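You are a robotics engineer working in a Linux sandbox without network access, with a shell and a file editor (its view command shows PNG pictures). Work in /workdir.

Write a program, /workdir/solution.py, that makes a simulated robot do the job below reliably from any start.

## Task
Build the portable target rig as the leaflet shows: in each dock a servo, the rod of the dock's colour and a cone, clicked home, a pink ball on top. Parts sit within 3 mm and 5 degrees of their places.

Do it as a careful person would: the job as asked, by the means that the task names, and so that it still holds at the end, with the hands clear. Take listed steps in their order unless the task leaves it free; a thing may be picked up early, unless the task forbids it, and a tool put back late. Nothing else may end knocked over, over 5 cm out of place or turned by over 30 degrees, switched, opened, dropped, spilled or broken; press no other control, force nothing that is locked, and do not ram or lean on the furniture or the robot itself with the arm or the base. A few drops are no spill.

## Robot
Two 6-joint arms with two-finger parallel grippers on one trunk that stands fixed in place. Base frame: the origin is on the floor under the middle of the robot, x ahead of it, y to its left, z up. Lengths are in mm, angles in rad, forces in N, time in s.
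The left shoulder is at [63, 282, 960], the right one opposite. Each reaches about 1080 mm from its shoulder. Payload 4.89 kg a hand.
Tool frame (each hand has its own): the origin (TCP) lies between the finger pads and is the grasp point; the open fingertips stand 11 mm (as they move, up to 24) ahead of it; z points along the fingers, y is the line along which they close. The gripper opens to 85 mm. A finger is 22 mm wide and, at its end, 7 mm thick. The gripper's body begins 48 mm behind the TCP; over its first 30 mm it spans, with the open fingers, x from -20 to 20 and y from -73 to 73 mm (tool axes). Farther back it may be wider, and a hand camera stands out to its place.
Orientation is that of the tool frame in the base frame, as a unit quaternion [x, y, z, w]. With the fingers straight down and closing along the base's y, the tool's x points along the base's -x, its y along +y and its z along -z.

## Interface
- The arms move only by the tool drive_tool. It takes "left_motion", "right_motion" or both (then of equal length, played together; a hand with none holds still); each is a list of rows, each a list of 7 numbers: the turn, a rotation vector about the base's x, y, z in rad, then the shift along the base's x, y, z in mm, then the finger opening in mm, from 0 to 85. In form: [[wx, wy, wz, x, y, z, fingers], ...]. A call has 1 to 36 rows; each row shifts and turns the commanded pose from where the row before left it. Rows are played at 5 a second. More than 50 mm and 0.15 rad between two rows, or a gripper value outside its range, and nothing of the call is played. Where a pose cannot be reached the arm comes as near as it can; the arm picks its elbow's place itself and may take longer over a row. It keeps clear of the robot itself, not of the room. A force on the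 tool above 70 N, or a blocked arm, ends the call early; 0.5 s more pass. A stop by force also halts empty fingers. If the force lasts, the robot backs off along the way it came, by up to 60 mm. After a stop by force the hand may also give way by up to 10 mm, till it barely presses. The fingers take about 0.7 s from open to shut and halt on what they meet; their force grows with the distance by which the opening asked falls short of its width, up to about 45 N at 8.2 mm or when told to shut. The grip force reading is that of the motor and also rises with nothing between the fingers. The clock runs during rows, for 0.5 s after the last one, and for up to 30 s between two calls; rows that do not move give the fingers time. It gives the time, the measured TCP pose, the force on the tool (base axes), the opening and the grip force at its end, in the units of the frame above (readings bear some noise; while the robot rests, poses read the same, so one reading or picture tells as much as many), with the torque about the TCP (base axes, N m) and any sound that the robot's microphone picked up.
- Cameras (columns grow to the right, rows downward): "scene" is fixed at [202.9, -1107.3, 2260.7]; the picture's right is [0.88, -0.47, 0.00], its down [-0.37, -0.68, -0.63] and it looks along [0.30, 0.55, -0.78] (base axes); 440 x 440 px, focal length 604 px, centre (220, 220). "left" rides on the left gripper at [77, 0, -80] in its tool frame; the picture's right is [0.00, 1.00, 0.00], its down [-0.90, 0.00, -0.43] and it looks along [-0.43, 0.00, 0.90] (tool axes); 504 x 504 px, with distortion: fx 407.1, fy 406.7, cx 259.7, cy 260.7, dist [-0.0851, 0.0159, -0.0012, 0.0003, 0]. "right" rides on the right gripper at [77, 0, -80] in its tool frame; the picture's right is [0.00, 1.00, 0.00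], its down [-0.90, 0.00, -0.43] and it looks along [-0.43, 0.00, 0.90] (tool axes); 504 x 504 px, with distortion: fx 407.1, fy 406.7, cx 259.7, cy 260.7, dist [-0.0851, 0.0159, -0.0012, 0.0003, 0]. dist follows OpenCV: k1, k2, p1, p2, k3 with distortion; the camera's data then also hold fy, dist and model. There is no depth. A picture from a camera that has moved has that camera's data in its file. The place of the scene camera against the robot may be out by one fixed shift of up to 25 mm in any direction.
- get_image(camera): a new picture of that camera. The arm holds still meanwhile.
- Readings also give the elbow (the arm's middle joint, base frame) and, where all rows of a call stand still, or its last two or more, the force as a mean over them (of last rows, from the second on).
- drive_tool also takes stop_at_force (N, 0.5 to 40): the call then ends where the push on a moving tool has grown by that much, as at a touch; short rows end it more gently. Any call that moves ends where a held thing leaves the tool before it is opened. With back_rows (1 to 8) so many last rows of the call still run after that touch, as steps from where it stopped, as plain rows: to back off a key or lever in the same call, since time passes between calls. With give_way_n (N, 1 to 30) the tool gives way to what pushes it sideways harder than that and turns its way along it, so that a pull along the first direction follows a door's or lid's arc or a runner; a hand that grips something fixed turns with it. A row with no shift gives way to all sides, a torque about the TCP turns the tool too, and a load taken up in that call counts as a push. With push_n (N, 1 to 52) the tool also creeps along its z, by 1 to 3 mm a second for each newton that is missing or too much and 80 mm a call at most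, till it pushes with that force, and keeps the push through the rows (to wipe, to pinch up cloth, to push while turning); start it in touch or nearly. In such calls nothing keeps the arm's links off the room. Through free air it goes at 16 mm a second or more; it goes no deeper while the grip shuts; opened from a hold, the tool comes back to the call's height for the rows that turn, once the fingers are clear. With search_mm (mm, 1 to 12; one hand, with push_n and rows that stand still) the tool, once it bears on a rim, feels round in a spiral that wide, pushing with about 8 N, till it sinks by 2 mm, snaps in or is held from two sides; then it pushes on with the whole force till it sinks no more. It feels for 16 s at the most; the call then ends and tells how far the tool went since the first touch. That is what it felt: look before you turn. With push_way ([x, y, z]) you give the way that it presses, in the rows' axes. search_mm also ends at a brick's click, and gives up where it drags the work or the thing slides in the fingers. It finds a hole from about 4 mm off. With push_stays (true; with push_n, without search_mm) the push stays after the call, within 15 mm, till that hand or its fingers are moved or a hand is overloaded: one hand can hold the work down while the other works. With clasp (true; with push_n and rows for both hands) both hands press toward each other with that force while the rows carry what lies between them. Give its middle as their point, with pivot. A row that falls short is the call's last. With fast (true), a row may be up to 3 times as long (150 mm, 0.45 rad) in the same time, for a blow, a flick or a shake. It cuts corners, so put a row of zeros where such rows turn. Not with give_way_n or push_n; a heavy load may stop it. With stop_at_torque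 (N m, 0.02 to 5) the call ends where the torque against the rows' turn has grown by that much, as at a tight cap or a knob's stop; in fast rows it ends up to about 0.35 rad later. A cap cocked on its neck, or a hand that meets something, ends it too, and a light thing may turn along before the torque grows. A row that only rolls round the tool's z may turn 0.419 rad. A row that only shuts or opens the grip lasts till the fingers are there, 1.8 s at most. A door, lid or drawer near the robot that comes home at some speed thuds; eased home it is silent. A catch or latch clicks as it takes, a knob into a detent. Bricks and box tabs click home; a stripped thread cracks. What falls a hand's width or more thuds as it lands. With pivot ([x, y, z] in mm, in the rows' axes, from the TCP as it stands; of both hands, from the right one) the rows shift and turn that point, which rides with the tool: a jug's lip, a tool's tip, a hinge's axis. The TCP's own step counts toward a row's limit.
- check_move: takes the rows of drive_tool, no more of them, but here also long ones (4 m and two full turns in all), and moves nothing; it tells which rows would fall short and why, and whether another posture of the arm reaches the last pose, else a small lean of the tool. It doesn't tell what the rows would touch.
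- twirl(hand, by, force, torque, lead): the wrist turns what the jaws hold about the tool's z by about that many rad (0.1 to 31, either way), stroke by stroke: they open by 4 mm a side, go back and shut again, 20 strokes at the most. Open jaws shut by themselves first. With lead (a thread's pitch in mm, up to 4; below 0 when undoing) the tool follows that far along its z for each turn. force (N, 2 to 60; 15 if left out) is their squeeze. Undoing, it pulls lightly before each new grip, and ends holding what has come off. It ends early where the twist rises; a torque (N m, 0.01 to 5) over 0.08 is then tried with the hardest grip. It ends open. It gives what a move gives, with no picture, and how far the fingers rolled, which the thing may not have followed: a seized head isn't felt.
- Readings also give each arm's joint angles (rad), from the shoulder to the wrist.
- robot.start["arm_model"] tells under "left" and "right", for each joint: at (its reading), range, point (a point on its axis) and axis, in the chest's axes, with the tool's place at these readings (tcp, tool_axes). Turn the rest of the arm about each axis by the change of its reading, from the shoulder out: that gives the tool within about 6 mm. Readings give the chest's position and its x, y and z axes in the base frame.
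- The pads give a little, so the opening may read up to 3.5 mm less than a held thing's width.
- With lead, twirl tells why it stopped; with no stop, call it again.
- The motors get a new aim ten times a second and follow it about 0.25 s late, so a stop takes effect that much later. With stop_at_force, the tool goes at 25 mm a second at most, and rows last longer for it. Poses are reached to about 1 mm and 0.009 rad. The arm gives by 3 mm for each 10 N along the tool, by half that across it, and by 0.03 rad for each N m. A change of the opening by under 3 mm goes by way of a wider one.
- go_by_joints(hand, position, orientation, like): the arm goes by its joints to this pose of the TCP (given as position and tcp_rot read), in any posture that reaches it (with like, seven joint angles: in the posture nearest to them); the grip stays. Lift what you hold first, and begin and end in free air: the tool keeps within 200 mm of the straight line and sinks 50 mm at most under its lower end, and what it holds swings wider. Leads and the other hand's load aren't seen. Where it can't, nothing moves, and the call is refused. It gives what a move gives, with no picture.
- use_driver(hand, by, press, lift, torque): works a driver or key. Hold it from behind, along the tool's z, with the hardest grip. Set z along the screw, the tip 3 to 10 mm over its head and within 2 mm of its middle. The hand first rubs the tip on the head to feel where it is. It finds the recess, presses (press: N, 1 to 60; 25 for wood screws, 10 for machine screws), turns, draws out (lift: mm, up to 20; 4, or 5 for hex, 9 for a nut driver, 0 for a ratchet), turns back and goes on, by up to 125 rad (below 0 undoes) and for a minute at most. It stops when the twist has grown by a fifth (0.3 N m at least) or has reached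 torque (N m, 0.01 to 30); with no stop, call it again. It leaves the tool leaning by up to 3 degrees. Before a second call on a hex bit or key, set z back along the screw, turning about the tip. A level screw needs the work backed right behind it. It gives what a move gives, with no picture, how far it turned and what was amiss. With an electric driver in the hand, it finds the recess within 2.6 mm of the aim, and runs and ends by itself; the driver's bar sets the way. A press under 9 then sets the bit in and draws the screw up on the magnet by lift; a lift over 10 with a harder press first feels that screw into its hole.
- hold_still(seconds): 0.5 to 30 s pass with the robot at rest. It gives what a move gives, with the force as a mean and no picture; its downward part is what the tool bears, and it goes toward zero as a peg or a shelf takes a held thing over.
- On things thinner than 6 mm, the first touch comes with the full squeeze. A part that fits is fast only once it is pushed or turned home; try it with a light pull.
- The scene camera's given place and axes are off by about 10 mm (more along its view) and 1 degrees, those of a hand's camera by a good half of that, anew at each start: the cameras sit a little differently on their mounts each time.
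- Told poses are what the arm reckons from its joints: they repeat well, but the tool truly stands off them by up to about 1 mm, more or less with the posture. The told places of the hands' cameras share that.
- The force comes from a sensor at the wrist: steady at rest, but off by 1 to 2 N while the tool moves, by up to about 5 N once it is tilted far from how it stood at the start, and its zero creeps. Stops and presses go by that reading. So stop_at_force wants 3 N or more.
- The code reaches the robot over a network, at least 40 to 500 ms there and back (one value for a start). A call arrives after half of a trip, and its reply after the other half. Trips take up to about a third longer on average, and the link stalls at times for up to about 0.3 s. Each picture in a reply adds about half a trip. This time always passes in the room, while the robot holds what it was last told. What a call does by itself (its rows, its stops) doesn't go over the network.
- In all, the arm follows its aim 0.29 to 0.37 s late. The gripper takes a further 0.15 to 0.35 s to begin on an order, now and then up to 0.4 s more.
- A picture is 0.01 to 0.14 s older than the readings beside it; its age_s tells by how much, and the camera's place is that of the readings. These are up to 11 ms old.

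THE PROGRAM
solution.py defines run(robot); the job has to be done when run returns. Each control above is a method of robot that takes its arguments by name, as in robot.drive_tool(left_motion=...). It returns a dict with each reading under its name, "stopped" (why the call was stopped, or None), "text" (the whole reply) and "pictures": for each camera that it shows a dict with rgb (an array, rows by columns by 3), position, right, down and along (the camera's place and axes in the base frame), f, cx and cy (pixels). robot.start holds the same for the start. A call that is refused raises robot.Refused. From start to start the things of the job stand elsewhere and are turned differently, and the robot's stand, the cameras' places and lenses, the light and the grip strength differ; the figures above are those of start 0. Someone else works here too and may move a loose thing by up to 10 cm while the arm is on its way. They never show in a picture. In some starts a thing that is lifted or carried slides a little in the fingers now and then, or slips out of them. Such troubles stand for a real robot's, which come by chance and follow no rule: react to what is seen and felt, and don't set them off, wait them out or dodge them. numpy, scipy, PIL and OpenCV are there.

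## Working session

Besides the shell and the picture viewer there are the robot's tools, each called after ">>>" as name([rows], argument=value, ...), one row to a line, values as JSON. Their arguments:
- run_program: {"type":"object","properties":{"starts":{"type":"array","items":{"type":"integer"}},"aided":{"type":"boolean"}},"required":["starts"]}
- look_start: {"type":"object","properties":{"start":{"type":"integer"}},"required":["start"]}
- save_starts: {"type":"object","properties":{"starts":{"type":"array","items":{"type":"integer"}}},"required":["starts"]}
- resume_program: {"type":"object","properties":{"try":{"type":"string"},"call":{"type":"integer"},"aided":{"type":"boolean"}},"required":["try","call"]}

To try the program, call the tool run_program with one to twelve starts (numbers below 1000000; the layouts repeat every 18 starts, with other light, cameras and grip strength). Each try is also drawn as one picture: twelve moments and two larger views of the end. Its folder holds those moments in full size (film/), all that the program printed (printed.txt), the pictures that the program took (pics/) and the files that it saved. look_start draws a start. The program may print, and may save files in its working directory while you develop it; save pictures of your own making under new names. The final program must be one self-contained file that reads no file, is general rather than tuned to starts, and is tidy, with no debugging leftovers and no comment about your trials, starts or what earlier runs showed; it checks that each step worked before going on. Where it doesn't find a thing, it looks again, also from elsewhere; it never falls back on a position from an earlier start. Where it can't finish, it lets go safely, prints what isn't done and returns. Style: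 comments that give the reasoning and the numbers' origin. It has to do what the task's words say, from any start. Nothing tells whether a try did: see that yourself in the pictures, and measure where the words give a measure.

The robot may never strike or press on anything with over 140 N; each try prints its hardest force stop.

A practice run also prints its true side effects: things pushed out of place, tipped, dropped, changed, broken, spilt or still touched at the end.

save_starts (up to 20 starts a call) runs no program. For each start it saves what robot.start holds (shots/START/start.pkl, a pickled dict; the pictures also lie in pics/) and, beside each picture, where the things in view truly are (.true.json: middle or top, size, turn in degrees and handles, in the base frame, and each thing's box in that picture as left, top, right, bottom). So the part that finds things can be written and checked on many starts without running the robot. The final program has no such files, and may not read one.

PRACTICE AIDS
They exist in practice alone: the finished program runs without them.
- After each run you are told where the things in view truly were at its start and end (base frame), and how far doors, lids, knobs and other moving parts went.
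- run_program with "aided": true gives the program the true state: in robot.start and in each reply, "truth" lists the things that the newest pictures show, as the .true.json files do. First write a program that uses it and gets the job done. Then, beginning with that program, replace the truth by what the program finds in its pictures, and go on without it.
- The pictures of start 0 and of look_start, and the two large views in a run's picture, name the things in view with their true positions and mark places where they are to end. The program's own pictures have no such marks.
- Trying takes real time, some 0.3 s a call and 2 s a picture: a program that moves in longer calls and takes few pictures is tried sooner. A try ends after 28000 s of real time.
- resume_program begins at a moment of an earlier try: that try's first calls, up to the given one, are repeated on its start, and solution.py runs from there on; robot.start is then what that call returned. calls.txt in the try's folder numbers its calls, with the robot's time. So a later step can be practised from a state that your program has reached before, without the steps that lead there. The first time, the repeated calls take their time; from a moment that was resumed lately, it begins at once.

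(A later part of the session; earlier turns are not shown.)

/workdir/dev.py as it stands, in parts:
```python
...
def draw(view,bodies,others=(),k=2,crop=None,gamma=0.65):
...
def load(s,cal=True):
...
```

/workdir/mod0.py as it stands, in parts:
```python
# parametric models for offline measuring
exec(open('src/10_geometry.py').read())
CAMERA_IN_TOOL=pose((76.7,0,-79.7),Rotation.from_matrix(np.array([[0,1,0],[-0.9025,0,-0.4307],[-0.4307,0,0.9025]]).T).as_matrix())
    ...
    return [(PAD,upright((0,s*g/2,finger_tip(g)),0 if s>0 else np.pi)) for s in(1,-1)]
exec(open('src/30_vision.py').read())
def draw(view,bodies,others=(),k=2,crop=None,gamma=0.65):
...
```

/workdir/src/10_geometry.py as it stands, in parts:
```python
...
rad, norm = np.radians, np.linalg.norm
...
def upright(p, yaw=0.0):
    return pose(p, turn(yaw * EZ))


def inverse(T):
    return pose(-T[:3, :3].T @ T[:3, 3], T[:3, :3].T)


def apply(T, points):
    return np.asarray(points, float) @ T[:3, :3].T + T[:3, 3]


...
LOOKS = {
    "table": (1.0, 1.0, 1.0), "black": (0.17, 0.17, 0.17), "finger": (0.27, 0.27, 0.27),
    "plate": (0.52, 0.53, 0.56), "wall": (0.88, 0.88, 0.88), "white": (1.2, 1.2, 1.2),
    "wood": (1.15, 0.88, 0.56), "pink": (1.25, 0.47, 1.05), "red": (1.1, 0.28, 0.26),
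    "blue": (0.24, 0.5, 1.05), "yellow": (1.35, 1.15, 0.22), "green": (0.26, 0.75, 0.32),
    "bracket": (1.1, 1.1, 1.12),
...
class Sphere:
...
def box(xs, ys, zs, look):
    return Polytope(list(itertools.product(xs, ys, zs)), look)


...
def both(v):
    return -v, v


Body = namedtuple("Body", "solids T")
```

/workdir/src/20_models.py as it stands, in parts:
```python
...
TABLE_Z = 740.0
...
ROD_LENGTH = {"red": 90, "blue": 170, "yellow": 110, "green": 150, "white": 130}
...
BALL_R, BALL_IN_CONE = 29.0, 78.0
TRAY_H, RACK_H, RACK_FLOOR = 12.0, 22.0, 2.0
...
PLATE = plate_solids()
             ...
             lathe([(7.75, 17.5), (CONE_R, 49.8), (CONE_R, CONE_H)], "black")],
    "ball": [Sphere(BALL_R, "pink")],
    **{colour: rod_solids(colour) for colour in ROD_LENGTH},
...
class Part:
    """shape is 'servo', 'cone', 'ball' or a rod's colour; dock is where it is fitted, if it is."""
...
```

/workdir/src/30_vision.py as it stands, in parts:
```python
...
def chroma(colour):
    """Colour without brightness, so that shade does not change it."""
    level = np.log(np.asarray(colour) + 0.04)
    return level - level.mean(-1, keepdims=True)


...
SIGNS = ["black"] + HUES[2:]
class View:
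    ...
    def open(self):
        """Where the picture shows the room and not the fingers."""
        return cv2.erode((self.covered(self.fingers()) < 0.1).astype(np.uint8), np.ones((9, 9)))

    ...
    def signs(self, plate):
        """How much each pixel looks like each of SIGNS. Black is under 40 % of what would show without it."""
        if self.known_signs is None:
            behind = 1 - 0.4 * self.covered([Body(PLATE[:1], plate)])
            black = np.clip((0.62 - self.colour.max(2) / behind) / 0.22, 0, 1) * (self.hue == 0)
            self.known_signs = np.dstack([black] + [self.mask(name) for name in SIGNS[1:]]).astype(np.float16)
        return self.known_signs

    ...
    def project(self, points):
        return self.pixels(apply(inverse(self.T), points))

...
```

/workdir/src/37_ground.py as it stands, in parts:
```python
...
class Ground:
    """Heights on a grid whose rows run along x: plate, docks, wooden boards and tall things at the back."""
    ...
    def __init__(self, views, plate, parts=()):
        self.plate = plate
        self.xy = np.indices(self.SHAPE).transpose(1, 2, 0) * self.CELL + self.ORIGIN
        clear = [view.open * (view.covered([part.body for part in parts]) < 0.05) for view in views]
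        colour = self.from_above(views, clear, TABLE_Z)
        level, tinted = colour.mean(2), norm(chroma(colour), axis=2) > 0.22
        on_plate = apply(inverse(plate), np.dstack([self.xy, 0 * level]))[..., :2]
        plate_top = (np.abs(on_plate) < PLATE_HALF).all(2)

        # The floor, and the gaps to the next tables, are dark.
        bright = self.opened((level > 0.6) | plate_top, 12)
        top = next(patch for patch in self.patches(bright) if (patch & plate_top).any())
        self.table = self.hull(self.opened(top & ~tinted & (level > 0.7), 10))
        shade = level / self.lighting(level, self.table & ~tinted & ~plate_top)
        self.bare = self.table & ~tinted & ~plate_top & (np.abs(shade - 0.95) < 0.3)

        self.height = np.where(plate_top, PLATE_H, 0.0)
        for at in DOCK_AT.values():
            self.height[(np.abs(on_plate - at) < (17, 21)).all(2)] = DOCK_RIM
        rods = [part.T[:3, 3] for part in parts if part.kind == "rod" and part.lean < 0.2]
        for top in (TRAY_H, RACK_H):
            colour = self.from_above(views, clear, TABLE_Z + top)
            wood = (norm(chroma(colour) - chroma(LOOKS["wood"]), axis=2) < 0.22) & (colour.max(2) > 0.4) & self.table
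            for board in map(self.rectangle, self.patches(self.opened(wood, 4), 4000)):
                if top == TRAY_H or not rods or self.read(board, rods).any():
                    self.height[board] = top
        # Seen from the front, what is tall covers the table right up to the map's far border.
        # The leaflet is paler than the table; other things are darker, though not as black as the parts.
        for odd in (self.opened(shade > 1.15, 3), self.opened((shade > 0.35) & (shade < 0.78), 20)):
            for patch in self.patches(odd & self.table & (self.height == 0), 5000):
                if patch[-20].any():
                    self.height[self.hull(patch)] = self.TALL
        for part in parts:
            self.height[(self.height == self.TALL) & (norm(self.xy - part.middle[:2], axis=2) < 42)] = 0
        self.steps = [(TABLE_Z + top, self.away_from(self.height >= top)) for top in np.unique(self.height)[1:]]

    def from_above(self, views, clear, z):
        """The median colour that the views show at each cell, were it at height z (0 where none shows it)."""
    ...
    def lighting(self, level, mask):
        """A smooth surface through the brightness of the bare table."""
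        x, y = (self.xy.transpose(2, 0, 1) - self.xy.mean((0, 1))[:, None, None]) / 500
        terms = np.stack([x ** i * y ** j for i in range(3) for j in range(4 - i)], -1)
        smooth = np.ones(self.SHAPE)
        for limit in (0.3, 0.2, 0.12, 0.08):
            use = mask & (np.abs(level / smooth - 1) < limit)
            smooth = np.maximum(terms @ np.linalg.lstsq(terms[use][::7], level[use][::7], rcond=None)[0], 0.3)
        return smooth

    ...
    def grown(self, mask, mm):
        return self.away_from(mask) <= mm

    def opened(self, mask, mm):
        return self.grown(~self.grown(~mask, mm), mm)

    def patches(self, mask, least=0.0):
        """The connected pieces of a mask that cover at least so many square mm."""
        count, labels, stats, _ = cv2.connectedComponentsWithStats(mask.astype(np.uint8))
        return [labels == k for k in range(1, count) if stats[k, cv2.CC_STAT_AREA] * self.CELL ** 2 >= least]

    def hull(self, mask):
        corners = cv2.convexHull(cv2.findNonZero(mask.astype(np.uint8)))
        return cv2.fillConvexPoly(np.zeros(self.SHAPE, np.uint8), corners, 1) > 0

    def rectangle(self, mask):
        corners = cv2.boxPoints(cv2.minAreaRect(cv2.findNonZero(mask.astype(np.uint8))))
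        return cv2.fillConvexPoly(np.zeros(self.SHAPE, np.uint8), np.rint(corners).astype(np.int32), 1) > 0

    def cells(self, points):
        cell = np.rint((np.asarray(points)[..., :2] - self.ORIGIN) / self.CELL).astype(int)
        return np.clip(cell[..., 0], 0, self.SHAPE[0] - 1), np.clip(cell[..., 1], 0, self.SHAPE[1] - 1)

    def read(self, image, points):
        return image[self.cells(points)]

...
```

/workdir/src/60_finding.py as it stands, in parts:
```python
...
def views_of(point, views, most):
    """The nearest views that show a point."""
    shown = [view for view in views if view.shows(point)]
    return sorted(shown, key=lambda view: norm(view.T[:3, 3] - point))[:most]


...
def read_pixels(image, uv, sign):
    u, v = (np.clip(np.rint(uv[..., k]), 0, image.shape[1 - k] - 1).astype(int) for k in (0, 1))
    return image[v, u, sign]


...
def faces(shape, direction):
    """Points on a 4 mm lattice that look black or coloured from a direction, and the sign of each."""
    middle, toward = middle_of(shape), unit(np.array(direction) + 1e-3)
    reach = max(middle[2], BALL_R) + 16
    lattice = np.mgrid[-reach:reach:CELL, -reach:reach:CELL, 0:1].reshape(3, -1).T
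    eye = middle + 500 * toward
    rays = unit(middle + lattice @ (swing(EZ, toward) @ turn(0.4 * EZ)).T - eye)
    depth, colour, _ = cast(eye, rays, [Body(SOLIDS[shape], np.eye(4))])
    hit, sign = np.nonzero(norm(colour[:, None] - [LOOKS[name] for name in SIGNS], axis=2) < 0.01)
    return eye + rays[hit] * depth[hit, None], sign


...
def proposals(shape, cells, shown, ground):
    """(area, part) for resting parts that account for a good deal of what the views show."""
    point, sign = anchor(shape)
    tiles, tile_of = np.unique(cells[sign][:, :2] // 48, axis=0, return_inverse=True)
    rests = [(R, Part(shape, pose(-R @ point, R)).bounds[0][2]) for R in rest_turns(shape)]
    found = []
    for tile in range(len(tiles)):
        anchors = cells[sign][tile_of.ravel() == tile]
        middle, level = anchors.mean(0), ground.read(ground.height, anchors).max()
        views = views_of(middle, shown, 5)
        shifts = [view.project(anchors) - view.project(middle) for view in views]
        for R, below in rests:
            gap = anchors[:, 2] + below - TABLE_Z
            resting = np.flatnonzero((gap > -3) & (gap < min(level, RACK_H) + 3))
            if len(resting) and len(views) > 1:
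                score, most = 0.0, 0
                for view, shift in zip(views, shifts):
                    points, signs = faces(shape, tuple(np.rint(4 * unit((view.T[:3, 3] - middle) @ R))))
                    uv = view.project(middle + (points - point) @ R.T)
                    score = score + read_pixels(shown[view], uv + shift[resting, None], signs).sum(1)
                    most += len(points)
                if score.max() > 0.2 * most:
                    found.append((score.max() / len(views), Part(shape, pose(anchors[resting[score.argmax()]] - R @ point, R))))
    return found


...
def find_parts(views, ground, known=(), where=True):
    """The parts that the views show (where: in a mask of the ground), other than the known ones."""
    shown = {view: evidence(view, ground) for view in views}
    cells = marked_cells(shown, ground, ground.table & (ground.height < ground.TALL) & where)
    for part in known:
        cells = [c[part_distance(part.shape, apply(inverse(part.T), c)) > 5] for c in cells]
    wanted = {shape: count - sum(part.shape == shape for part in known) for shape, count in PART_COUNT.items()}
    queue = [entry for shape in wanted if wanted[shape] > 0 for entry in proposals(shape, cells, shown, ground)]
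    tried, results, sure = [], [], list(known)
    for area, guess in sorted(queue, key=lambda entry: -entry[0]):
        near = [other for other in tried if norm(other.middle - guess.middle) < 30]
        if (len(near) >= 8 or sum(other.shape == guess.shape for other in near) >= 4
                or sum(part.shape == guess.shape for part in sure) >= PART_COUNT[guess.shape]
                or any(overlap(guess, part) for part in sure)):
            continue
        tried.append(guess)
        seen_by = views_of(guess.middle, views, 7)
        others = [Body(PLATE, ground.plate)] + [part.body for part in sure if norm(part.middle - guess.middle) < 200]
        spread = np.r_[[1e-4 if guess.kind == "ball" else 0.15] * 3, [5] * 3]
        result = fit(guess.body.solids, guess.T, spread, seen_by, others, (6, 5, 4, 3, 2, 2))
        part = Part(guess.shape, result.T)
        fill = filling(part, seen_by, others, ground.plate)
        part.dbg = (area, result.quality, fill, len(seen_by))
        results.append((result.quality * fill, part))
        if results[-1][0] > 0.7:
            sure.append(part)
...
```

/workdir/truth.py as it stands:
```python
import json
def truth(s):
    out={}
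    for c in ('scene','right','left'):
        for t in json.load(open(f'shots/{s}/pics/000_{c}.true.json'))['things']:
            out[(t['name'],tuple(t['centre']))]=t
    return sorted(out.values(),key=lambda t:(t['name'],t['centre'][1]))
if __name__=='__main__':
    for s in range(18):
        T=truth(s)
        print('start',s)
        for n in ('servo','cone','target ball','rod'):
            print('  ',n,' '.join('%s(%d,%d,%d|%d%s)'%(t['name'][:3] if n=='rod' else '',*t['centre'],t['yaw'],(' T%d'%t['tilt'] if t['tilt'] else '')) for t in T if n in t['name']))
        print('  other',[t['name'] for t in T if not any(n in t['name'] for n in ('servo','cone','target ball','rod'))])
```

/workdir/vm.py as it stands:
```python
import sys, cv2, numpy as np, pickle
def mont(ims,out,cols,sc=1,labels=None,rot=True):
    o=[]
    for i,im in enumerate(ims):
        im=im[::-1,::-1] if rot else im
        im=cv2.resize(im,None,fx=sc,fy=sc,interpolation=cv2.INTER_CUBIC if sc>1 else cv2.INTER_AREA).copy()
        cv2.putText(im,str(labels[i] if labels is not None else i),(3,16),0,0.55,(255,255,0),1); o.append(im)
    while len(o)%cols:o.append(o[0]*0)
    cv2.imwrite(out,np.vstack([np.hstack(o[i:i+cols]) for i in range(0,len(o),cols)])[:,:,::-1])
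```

View /workdir/v/a.png

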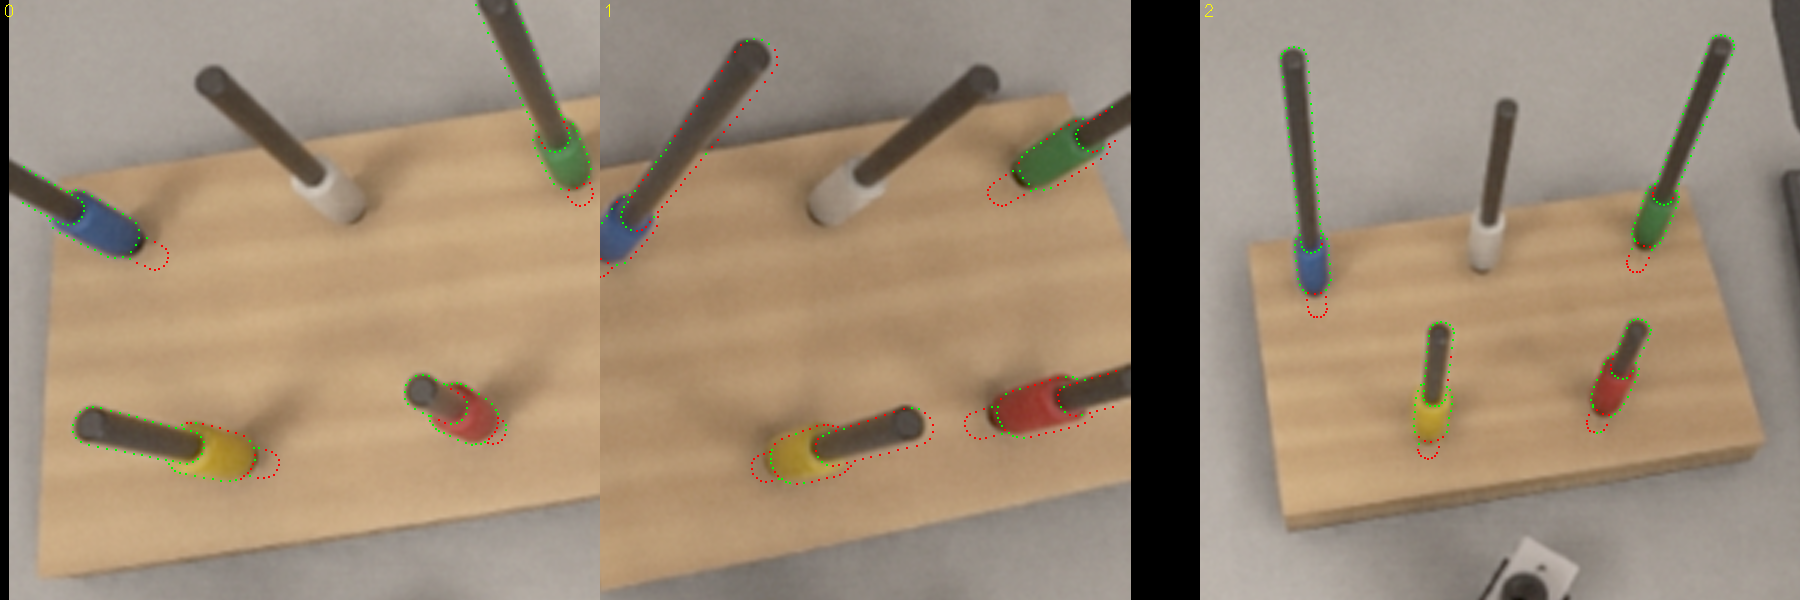

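```bash
cd /workdir && python3 - <<'EOF'
p='src/30_vision.py'; s=open(p).read()
s=s.replace("black = np.clip((0.62 - self.colour.max(2) / behind) / 0.22, 0, 1) * (self.hue == 0)","black = np.clip((0.64 - self.colour.mean(2) / behind) / 0.22, 0, 1) * (self.hue < 2)")
open(p,'w').write(s)
p='src/37_ground.py'; s=open(p).read()
a=s.index('        rods = [part.T'); b=s.index('        # Seen from the front')
s=s[:a]+'''        self.bodies = [Body(PLATE, plate)]
        # The rod rack is under 200 mm long; the two trays are longer, and lower.
        for top in (TRAY_H, RACK_H):
            colour = self.from_above(views, clear, TABLE_Z + top)
            wood = (norm(chroma(colour) - chroma(LOOKS["wood"]), axis=2) < 0.22) & (colour.max(2) > 0.4) & self.table
            for patch in self.patches(self.opened(wood, 4), 4000):
                middle, size, degrees = cv2.minAreaRect(self.xy[patch].astype(np.float32))
                self.dbg = getattr(self, "dbg", []) + [(top, sorted(np.rint(size).astype(int).tolist()))]
                if (max(size) < 200) == (top == RACK_H):
                    T, half = upright((*middle, TABLE_Z), rad(degrees)), np.array(size) / 2
                    self.bodies.append(Body([box(both(half[0]), both(half[1]), (0, top), "wood")], T))
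                    self.height[(np.abs(self.seen_from(T)) < half + 1).all(2)] = top
'''+s[b:]
s=s.replace("on_plate = apply(inverse(plate), np.dstack([self.xy, 0 * level]))[..., :2]","on_plate = self.seen_from(plate)")
a=s.index('    def rectangle('); b=s.index('    def cells(')
s=s[:a]+'''    def seen_from(self, T):
        return (self.xy - T[:2, 3]) @ T[:2, :2]

'''+s[b:]
open(p,'w').write(s)
p='src/60_finding.py'; s=open(p).read()
s=s.replace("others = [Body(PLATE, ground.plate)] + [","others = ground.bodies + [")
s=s.replace('''    hit, sign = np.nonzero(norm(colour[:, None] - [LOOKS[name] for name in SIGNS], axis=2) < 0.01)
''','''    hit, sign = np.nonzero(norm(colour[:, None] - [LOOKS[name] for name in SIGNS], axis=2) < 0.01)
''')
s=s.replace('''                    uv = view.project(middle + (points - point) @ R.T)
                    score = score + read_pixels(shown[view], uv + shift[resting, None], signs).sum(1)
                    most += len(points)
                if score.max() > 0.2 * most:''','''                    uv = view.project(middle + (points - point) @ R.T)
                    score = score + read_pixels(shown[view], uv + shift[resting, None], signs).sum(1)
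                    most += len(points)
                if score.max() > (0.2 if shape not in ROD_LENGTH else -0.2) * most:''')
open(p,'w').write(s)
EOF
cat > t.py <<'EOF'
from dev import *
for s in range(0,18,3):
    V,P=load(s); print(Ground(V,P).dbg)
EOF
python3 t.py; python3 td.py 0 1 5 9 | cut -c1-300
```

```text
[(12.0, [134, 240]), (12.0, [126, 194]), (12.0, [130, 220]), (22.0, [132, 242]), (22.0, [124, 199]), (22.0, [128, 222])]
[(12.0, [135, 239]), (12.0, [126, 192]), (12.0, [132, 222]), (22.0, [132, 242]), (22.0, [124, 198]), (22.0, [130, 221])]
[(12.0, [136, 236]), (12.0, [130, 220]), (12.0, [129, 193]), (22.0, [132, 240]), (22.0, [126, 222]), (22.0, [125, 197])]
[(12.0, [135, 238]), (12.0, [124, 197]), (12.0, [129, 225]), (22.0, [132, 242]), (22.0, [121, 202]), (22.0, [127, 227])]
0 n=20 fits=107 16s maxerr [2.31 1.22 2.31] worst [0.8  0.63 0.93 0.93] bestrej [(0.51, 'white'), (0.22, 'red')] leans []
  BAD target ball [661.0, -289.0, 769.0] T0 (array([ 661.72, -288.49,  764.72]), np.float64(0.0), array([133.  ,   0.99,   0.97,   2.  ]))
1 n=20 fits=91 15s maxerr [1.82 1.38 2.36] worst [0.75 0.6  0.88 0.79] bestrej [(0.59, 'yellow'), (0.16, 'white')] leans [('cone', 67), ('cone', 62)]
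5 n=20 fits=75 10s maxerr [1.14 1.03 2.74] worst [0.69 0.56 0.86 0.67] bestrej [(0.69, 'servo'), (0.65, 'ball')] leans [('cone', 71), ('cone', 58)]
  BAD target ball [739.0, -264.0, 775.0] T0 (array([ 739.62, -264.31,  772.04]), np.float64(0.0), array([138.25,   0.8 ,   0.96,   5.  ]))
  BAD target ball [663.0, -221.0, 775.0] T0 (array([ 662.83, -221.09,  770.49]), np.float64(0.0), array([133.5 ,   0.69,   0.96,   4.  ]))
9 n=20 fits=227 20s maxerr [0.74 1.47 1.53] worst [0.8  0.58 0.86 0.6 ] bestrej [(0.58, 'yellow'), (0.57, 'white')] leans [('cone', 70)]
  BAD target ball [698.0, -324.0, 775.0] T0 (array([ 698.74, -324.21,  768.74]), np.float64(0.0), array([133.  ,   0.63,   0.95,   3.  ]))Traceback (most recent call last):
  File "/workdir/t.py", line 3, in <module>
    V,P=load(s); print(Ground(V,P).dbg)
                       ^^^^^^^^^^^^^^^
AttributeError: 'Ground' object has no attribute 'dbg'
```

```bash
cd /workdir && sed -i 's/if (max(size) < 200) == /if (max(size) < 210) == /; s/# The rod rack is under 200 mm long; the two trays are longer, and lower./# The rod rack is 195 mm long; the two trays are 220 and 240 mm long, and lower./' src/37_ground.py && cat > t.py <<'EOF'
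from dev import *
ims=[]
for s in range(18):
    V,P=load(s); G=Ground(V,P); c=G.from_above(V,[v.open for v in V],752); ch=chroma(c); m=(ch[...,0]>.12)&(ch[...,2]<-.15)&G.table
    print(s,[(int(a),*b) for a,b in getattr(G,'dbg',[])],np.median(ch[m],0),G.table.mean().round(2))
    im=np.clip(c*150,0,255).astype(np.uint8)
    for m,c in ((G.table,(0,255,0)),(G.height>300,(255,0,0)),(G.height==RACK_H,(0,0,255)),(G.height==TRAY_H,(255,0,255))):
        cv2.drawContours(im,cv2.findContours(m.astype(np.uint8),cv2.RETR_LIST,cv2.CHAIN_APPROX_NONE)[0],-1,c,2)
    ims.append(im)
print(chroma(LOOKS['wood']))
mont(ims,'v/a.png',3,0.6)
EOF
python3 t.py
```

```text
0 [(12, 134, 240), (12, 126, 194), (12, 130, 220), (22, 132, 242), (22, 124, 199), (22, 128, 222)] [ 0.24  0.04 -0.28] 0.7
1 [(12, 134, 238), (12, 128, 194), (12, 130, 220), (22, 134, 240), (22, 125, 195), (22, 128, 222)] [ 0.24  0.04 -0.28] 0.7
2 [(12, 134, 236), (12, 125, 193), (12, 128, 220), (22, 132, 238), (22, 122, 192), (22, 128, 224)] [ 0.23  0.04 -0.27] 0.7
3 [(12, 135, 239), (12, 126, 192), (12, 132, 222), (22, 132, 242), (22, 124, 198), (22, 130, 221)] [ 0.23  0.04 -0.27] 0.7
4 [(12, 134, 236), (12, 125, 195), (12, 132, 220), (22, 132, 238), (22, 123, 199), (22, 128, 226)] [ 0.23  0.04 -0.27] 0.71
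5 [(12, 133, 238), (12, 127, 193), (12, 130, 222), (22, 130, 242), (22, 126, 189), (22, 128, 226)] [ 0.24  0.04 -0.28] 0.71
6 [(12, 136, 236), (12, 130, 220), (12, 129, 193), (22, 132, 240), (22, 126, 222), (22, 125, 197)] [ 0.23  0.04 -0.27] 0.7
7 [(12, 134, 234), (12, 125, 192), (12, 130, 220), (22, 132, 240), (22, 123, 200), (22, 126, 222)] [ 0.24  0.04 -0.28] 0.7
8 [(12, 132, 236), (12, 128, 193), (12, 130, 222), (22, 130, 240), (22, 125, 197), (22, 128, 226)] [ 0.23  0.04 -0.28] 0.7
9 [(12, 135, 238), (12, 124, 197), (12, 129, 225), (22, 132, 242), (22, 121, 202), (22, 127, 227)] [ 0.23  0.04 -0.27] 0.7
10 [(12, 132, 236), (12, 130, 222), (12, 130, 196), (22, 132, 238), (22, 128, 222), (22, 128, 198)] [ 0.24  0.04 -0.28] 0.7
11 [(12, 133, 240), (12, 131, 193), (12, 130, 218), (22, 132, 242), (22, 134, 192), (22, 128, 218)] [ 0.25  0.04 -0.28] 0.71
12 [] [ 0.32  0.19 -0.51] 0.02
13 [(12, 134, 236), (12, 128, 198), (12, 130, 222), (22, 130, 238), (22, 126, 200), (22, 128, 223)] [ 0.24  0.04 -0.28] 0.7
14 [(12, 134, 238), (12, 128, 194), (12, 128, 224), (22, 130, 240), (22, 126, 200), (22, 128, 228)] [ 0.23  0.04 -0.28] 0.7
15 [(12, 134, 239), (12, 126, 195), (12, 128, 224), (22, 132, 241), (22, 124, 197), (22, 126, 230)] [ 0.24  0.04 -0.28] 0.7
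16 [(12, 134, 240), (12, 127, 198), (12, 128, 226), (22, 132, 238), (22, 124, 204), (22, 128, 226)] [ 0.24  0.04 -0.28] 0.69
17 [(12, 132, 238), (12, 126, 193), (12, 128, 224), (22, 128, 240), (22, 124, 195), (22, 126, 226)] [ 0.23  0.04 -0.27] 0.7
[ 0.31  0.06 -0.37]
```

View /workdir/v/a.png

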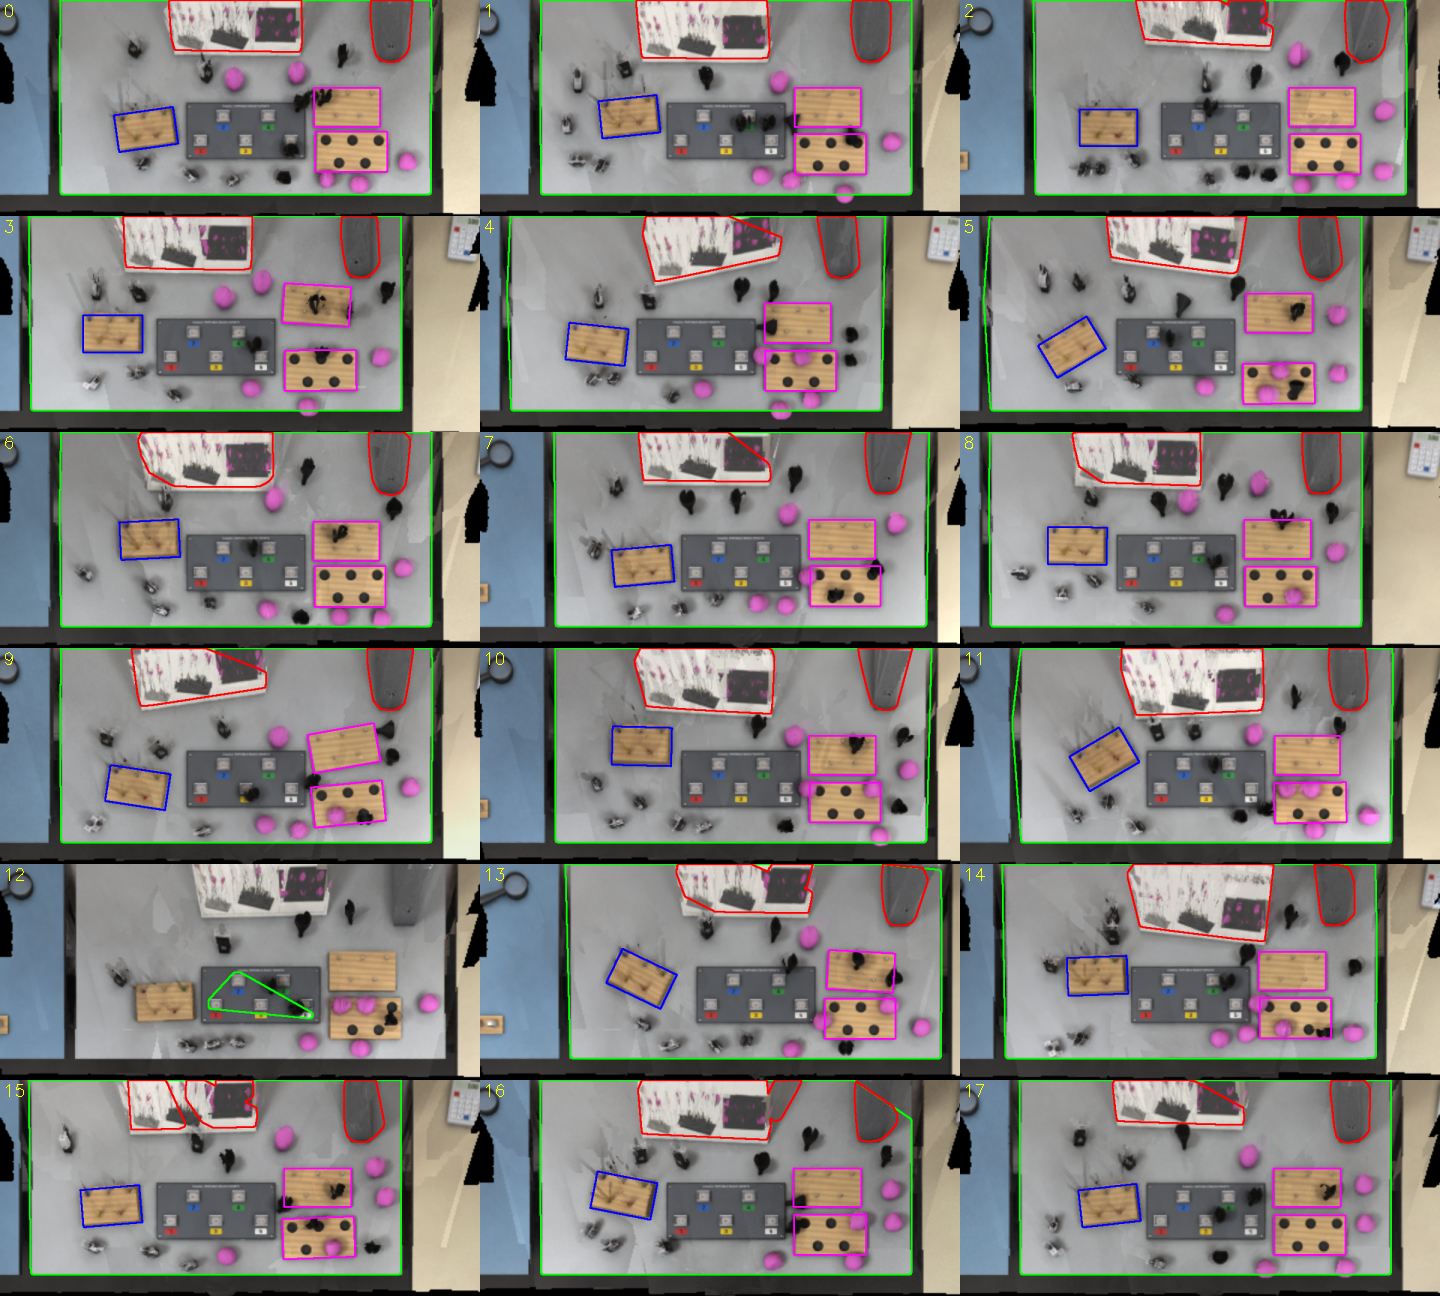

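```bash
cd /workdir && python3 - <<'EOF'
p='src/37_ground.py'; s=open(p).read()
s=s.replace('''        bright = self.opened((level > 0.6) | plate_top, 12)
        top = next(patch for patch in self.patches(bright) if (patch & plate_top).any())
        self.table = self.hull(self.opened(top & ~tinted & (level > 0.7), 10))
        shade = level / self.lighting(level, self.table & ~tinted & ~plate_top)''','''        grey = max(self.patches(self.opened((level > 0.65) & ~tinted, 12)), key=np.sum)
        self.table = self.hull(grey)
        shade = level / self.lighting(level, grey & ~plate_top & (self.xy[..., 0] < 1000))''')
s=s.replace("terms = np.stack([x ** i * y ** j for i in range(3) for j in range(4 - i)], -1)","terms = np.stack([x ** i * y ** j for i in range(2) for j in range(4 - i)], -1)")
s=s.replace('''                if patch[-20].any():
                    self.height[self.hull(patch)] = self.TALL''','''                if patch[-40].any():
                    self.height[self.grown(np.maximum.accumulate(self.hull(patch)), 4)] = self.TALL''')
s=s.replace('''                self.dbg = getattr(self, "dbg", []) + [(top, sorted(np.rint(size).astype(int).tolist()))]\n''','')
open(p,'w').write(s)
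p='src/20_models.py'; s=open(p).read()
s=s.replace('"ball": [Sphere(BALL_R, "pink")]','"ball": [Sphere(BALL_R - 0.2, "pink")]')
open(p,'w').write(s)
p='src/10_geometry.py'; s=open(p).read()
s=s.replace('"wood": (1.15, 0.88, 0.56)','"wood": (1.18, 0.94, 0.64)')
open(p,'w').write(s)
EOF
python3 td.py | cut -c1-250
```

```text
0 n=20 fits=105 19s maxerr [1.18 1.28 1.53] worst [0.8  0.65 0.93 0.96] bestrej [(0.51, 'white'), (0.19, 'white')] leans []
1 n=20 fits=89 16s maxerr [1.31 1.03 1.61] worst [0.75 0.66 0.88 0.73] bestrej [(0.64, 'yellow'), (0.16, 'white')] leans [('cone', 67), ('cone', 62)]
2 n=20 fits=80 12s maxerr [0.87 1.23 1.75] worst [0.8  0.62 0.93 0.85] bestrej [(0.53, 'white'), (0.35, 'white')] leans []
3 n=20 fits=84 14s maxerr [0.83 0.8  1.73] worst [0.79 0.58 0.89 0.83] bestrej [(0.55, 'white'), (0.39, 'white')] leans []
4 n=20 fits=131 16s maxerr [1.04 1.33 2.06] worst [0.72 0.6  0.9  0.68] bestrej [(0.68, 'ball'), (0.68, 'red')] leans [('cone', 63)]
5 n=20 fits=216 20s maxerr [0.89 1.05 2.51] worst [0.69 0.6  0.86 0.93] bestrej [(0.69, 'servo'), (0.51, 'cone')] leans [('cone', 71), ('cone', 58)]
6 n=20 fits=69 11s maxerr [0.76 0.71 1.22] worst [0.71 0.69 0.95 0.88] bestrej [(0.54, 'white'), (0.46, 'white')] leans []
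7 n=19 fits=110 14s maxerr [2.1  1.07 1.51] worst [0.79 0.61 0.83 0.92] bestrej [(0.66, 'green'), (0.57, 'yellow')] leans []
  BAD target servo [652.0, 281.0, 782.0] T0 (array([668.22, 127.59, 781.6 ]), np.float64(0.10383255370001682), array([38.53,  0.95,  0.94,  6.  ]))
  yaw -88.9
8 n=19 fits=68 11s maxerr [1.1  1.3  1.59] worst [0.74 0.66 0.93 0.94] bestrej [(0.5, 'white'), (0.4, 'white')] leans []
  BAD target ball [1070.0, -191.0, 769.0] T0 (array([1010.54,   43.17,  769.37]), np.float64(0.0), array([151.6 ,   0.97,   0.96,   7.  ]))
9 n=20 fits=74 14s maxerr [0.88 1.45 1.93] worst [0.8  0.7  0.86 0.93] bestrej [(0.31, 'white'), (0.27, 'white')] leans [('cone', 70)]
10 n=20 fits=43 11s maxerr [1.35 0.7  2.21] worst [0.72 0.74 0.96 0.84] bestrej [(0.16, 'servo'), (0.15, 'white')] leans []
11 n=18 fits=90 14s maxerr [1.4  1.01 2.08] worst [0.84 0.72 0.91 0.92] bestrej [(0.87, 'servo'), (0.45, 'white')] leans []
  BAD target servo [697.0, 409.0, 782.0] T0 (array([744.05, 304.34, 781.01]), np.float64(0.09735602122056126), array([52.24,  0.94,  0.9 ,  5.  ]))
  yaw -26.6
12 n=20 fits=79 15s maxerr [0.89 1.13 2.32] worst [0.81 0.66 0.92 0.9 ] bestrej [(0.63, 'yellow'), (0.19, 'white')] leans []
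13 n=20 fits=107 15s maxerr [1.07 0.68 2.17] worst [0.79 0.65 0.92 0.91] bestrej [(0.7, 'green'), (0.51, 'white')] leans []
14 n=20 fits=64 14s maxerr [1.58 1.46 2.16] worst [0.8  0.73 0.91 0.91] bestrej [(0.28, 'white'), (0.24, 'white')] leans []
15 n=20 fits=123 19s maxerr [1.83 0.74 2.15] worst [0.75 0.6  0.86 0.93] bestrej [(0.49, 'white'), (0.29, 'servo')] leans []
  BAD target ball [698.0, -309.0, 775.0] T10 (array([ 698.25, -309.29,  771.79]), np.float64(0.0), array([139.  ,   1.  ,   0.99,   2.  ]))
16 n=20 fits=153 22s maxerr [0.82 1.39 2.01] worst [0.8  0.68 0.42 0.96] bestrej [(0.44, 'white'), (0.43, 'white')] leans [('cone', 61), ('cone', 60)]
  BAD ball cone [760.0, -234.0, 769.0] T0 (array([ 767.76, -254.69,  776.18]), np.float64(60.12435523401733), array([120.41,   0.43,   0.98,   7.  ]))
17 n=20 fits=68 14s maxerr [1.93 1.   1.83] worst [0.73 0.64 0.81 0.83] bestrej [(0.67, 'blue'), (0.65, 'yellow')] leans []
```

```bash
cd /workdir && python3 - <<'EOF'
p='src/60_finding.py'; s=open(p).read()
s=s.replace("if score.max() > (0.2 if shape not in ROD_LENGTH else -0.2) * most:","if score.max() > {\"cone\": 0.3, \"ball\": 0.3, \"servo\": -0.05}.get(shape, -0.2) * most:")
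s=s.replace('''        near = [other for other in tried if norm(other.middle - guess.middle) < 30]
        if (len(near) >= 8 or sum(other.shape == guess.shape for other in near) >= 4
''','''        alike = sum(other.shape == guess.shape and abs(other.lean - guess.lean) < 0.3
                    and norm(other.middle - guess.middle) < 30 for other in tried)
        if (alike >= 3
''')
open(p,'w').write(s)
EOF
cat > t.py <<'EOF'
from dev import *
ims=[]
for s,c in ((7,(652,281,782)),(8,(1070,-191,769)),(11,(697,409,782))):
    V,P=load(s); G=Ground(V,P); c=np.array(c,float); where=norm(G.xy-c[:2],axis=2)<80
    print(G.read(G.height,c),G.read(G.table,c),len(views_of(c,V,9)))
    F=find_parts(V,G,where=where)
    print([(p.shape,p.middle.round().tolist(),round(p.lean,1),np.round(p.dbg,2).tolist()) for m,p in sorted(find_parts.results,key=lambda e:-e[0])[:3]])
    sv=views_of(c,V,4); ims+=[draw(v,[p.body for p in F],k=2,crop=(c,150)) for v in (sv*4)[:4]]
mont(ims,'v/a.png',4,1)
EOF
python3 -W ignore t.py | cut -c1-400
```

```text
0.0 True 2
[('servo', [652.0, 281.0, 783.0], np.float64(0.0), [8.77, 0.98, 0.66, 2.0]), ('servo', [652.0, 282.0, 782.0], np.float64(0.0), [-1.54, 0.92, 0.66, 2.0]), ('servo', [652.0, 282.0, 782.0], np.float64(0.0), [3.85, 0.89, 0.64, 2.0])]
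340.0 True 5
[]
0.0 True 3
[('servo', [698.0, 409.0, 782.0], np.float64(0.0), [35.11, 1.0, 0.86, 3.0])]
```

View /workdir/v/a.png

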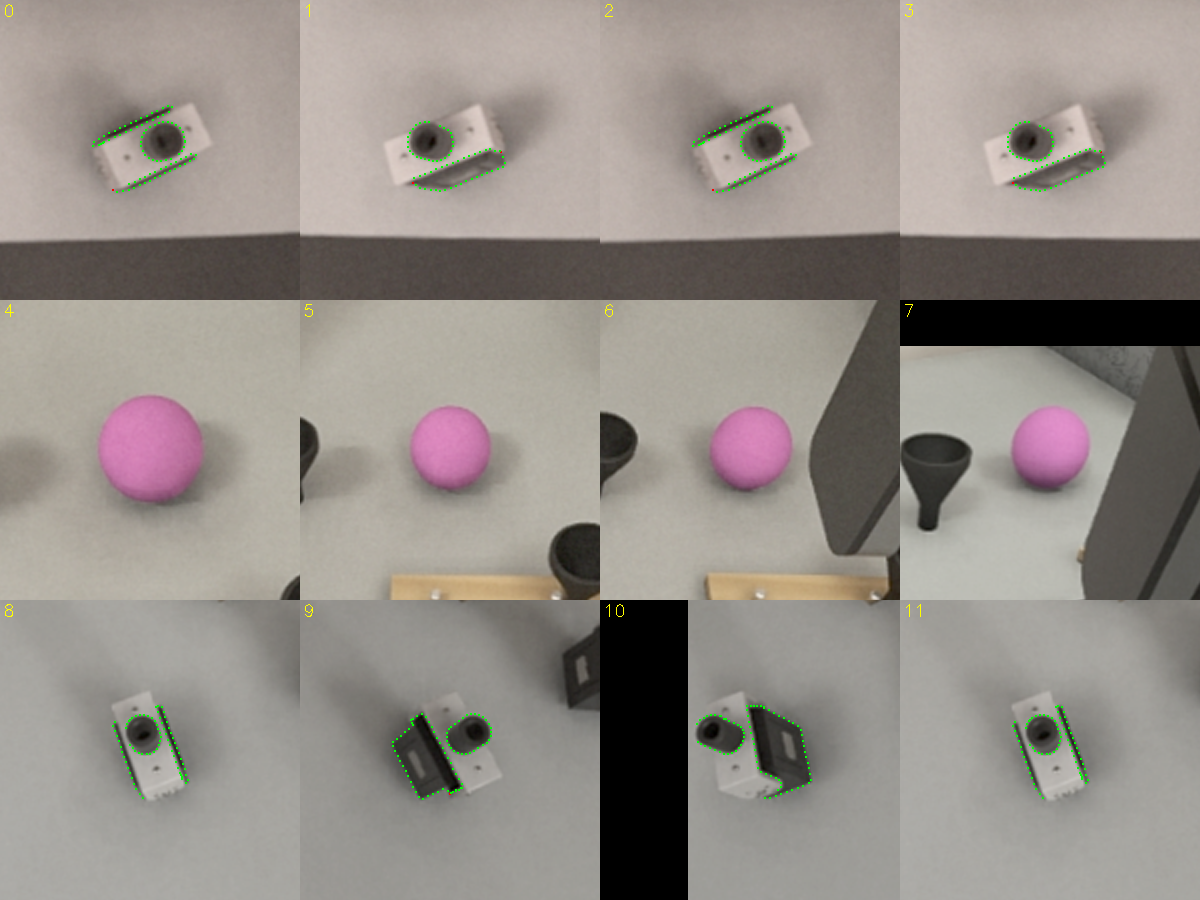

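```bash
cd /workdir && python3 - <<'EOF'
p='src/37_ground.py'; s=open(p).read()
s=s.replace("for odd in (self.opened(shade > 1.15, 3), self.opened((shade > 0.35) & (shade < 0.78), 20)):","for odd in (self.opened((shade > 1.15) & ~tinted, 3), self.opened((shade > 0.35) & (shade < 0.76), 20)):")
open(p,'w').write(s)
p='src/60_finding.py'; s=open(p).read()
s=s.replace("ground.table & (ground.height < ground.TALL) & where)","ground.table & ground.grown(ground.height < ground.TALL, 30) & where)")
open(p,'w').write(s)
EOF
python3 td.py | cut -c1-200
cat > t.py <<'EOF'
from dev import *
ims=[]
for s in range(18):
    V,P=load(s); F=[Part(*e) for e in pickle.load(open(f'cache/parts{s}.pkl','rb'))]; G=Ground(V,P,F); c=G.from_above(V,[v.open for v in V],740)
    im=np.clip(c*150,0,255).astype(np.uint8); im[~G.bare]//=2
    for m,c in ((G.table,(0,255,0)),(G.height>300,(255,0,0)),(G.height==RACK_H,(0,0,255)),(G.height==TRAY_H,(255,0,255))):
        cv2.drawContours(im,cv2.findContours(m.astype(np.uint8),cv2.RETR_LIST,cv2.CHAIN_APPROX_NONE)[0],-1,c,2)
    for p in F: cv2.circle(im,tuple(int(a) for a in G.cells(p.middle)[::-1]),4,(255,255,0),-1)
    ims.append(im)
mont(ims,'v/a.png',3,0.6)
EOF
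python3 t.py
```

```text
0 n=20 fits=148 30s maxerr [1.18 1.28 1.53] worst [0.8  0.65 0.93 0.96] bestrej [(0.51, 'white'), (0.48, 'cone')] leans []
1 n=20 fits=131 25s maxerr [1.31 1.03 1.61] worst [0.75 0.66 0.88 0.73] bestrej [(0.64, 'yellow'), (0.4, 'white')] leans [('cone', 67), ('cone', 62)]
2 n=20 fits=104 20s maxerr [0.87 1.23 1.75] worst [0.8  0.62 0.93 0.85] bestrej [(0.57, 'white'), (0.56, 'white')] leans []
3 n=20 fits=150 32s maxerr [0.83 0.8  1.73] worst [0.79 0.58 0.89 0.83] bestrej [(0.55, 'white'), (0.44, 'white')] leans []
4 n=20 fits=150 29s maxerr [1.04 1.33 2.06] worst [0.72 0.6  0.9  0.68] bestrej [(0.68, 'ball'), (0.68, 'red')] leans [('cone', 63)]
5 n=20 fits=361 48s maxerr [0.89 1.05 2.51] worst [0.69 0.6  0.86 0.93] bestrej [(0.69, 'servo'), (0.51, 'cone')] leans [('cone', 71), ('cone', 58)]
6 n=20 fits=95 18s maxerr [0.76 0.71 1.22] worst [0.71 0.69 0.95 0.88] bestrej [(0.54, 'white'), (0.46, 'white')] leans []
7 n=20 fits=191 28s maxerr [2.1  1.07 1.51] worst [0.65 0.61 0.83 0.92] bestrej [(0.66, 'green'), (0.61, 'servo')] leans []
8 n=20 fits=118 24s maxerr [1.1  1.3  1.59] worst [0.74 0.66 0.93 0.91] bestrej [(0.5, 'white'), (0.44, 'cone')] leans []
9 n=20 fits=94 21s maxerr [0.88 1.45 1.93] worst [0.8  0.7  0.86 0.93] bestrej [(0.35, 'white'), (0.34, 'white')] leans [('cone', 70)]
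10 n=20 fits=99 21s maxerr [1.35 0.7  2.21] worst [0.72 0.74 0.96 0.84] bestrej [(0.53, 'cone'), (0.31, 'white')] leans []
11 n=19 fits=74 15s maxerr [1.4  1.01 2.08] worst [0.84 0.72 0.91 0.92] bestrej [(0.87, 'servo'), (0.45, 'white')] leans []
  BAD target servo [697.0, 409.0, 782.0] T0 (array([744.05, 304.34, 781.01]), np.float64(0.09735602122056126), array([52.24,  0.94,  0.9 ,  5.  ]))
  yaw -26.6
12 n=20 fits=124 22s maxerr [0.89 1.13 2.32] worst [0.81 0.66 0.92 0.9 ] bestrej [(0.63, 'yellow'), (0.44, 'white')] leans []
13 n=19 fits=157 28s maxerr [1.07 0.68 2.17] worst [0.79 0.65 0.92 0.91] bestrej [(0.7, 'green'), (0.51, 'white')] leans []
  BAD target ball [711.0, -667.0, 769.0] T0 (array([ 783.2 , -558.46,  772.83]), np.float64(0.0), array([144.67,   0.99,   0.98,   3.  ]))
14 n=20 fits=106 24s maxerr [1.58 1.37 2.16] worst [0.8  0.73 0.91 0.91] bestrej [(0.34, 'white'), (0.33, 'white')] leans []
15 n=20 fits=174 33s maxerr [1.83 0.74 2.15] worst [0.75 0.6  0.86 0.93] bestrej [(0.49, 'white'), (0.36, 'white')] leans []
  BAD target ball [698.0, -309.0, 775.0] T10 (array([ 698.25, -309.29,  771.79]), np.float64(0.0), array([139.  ,   1.  ,   0.99,   2.  ]))
16 n=20 fits=183 36s maxerr [0.82 1.39 2.01] worst [0.8  0.68 0.85 0.96] bestrej [(0.51, 'white'), (0.5, 'white')] leans [('cone', 61)]
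17 n=20 fits=112 21s maxerr [1.93 1.   1.83] worst [0.73 0.64 0.81 0.83] bestrej [(0.67, 'blue'), (0.65, 'yellow')] leans []
```

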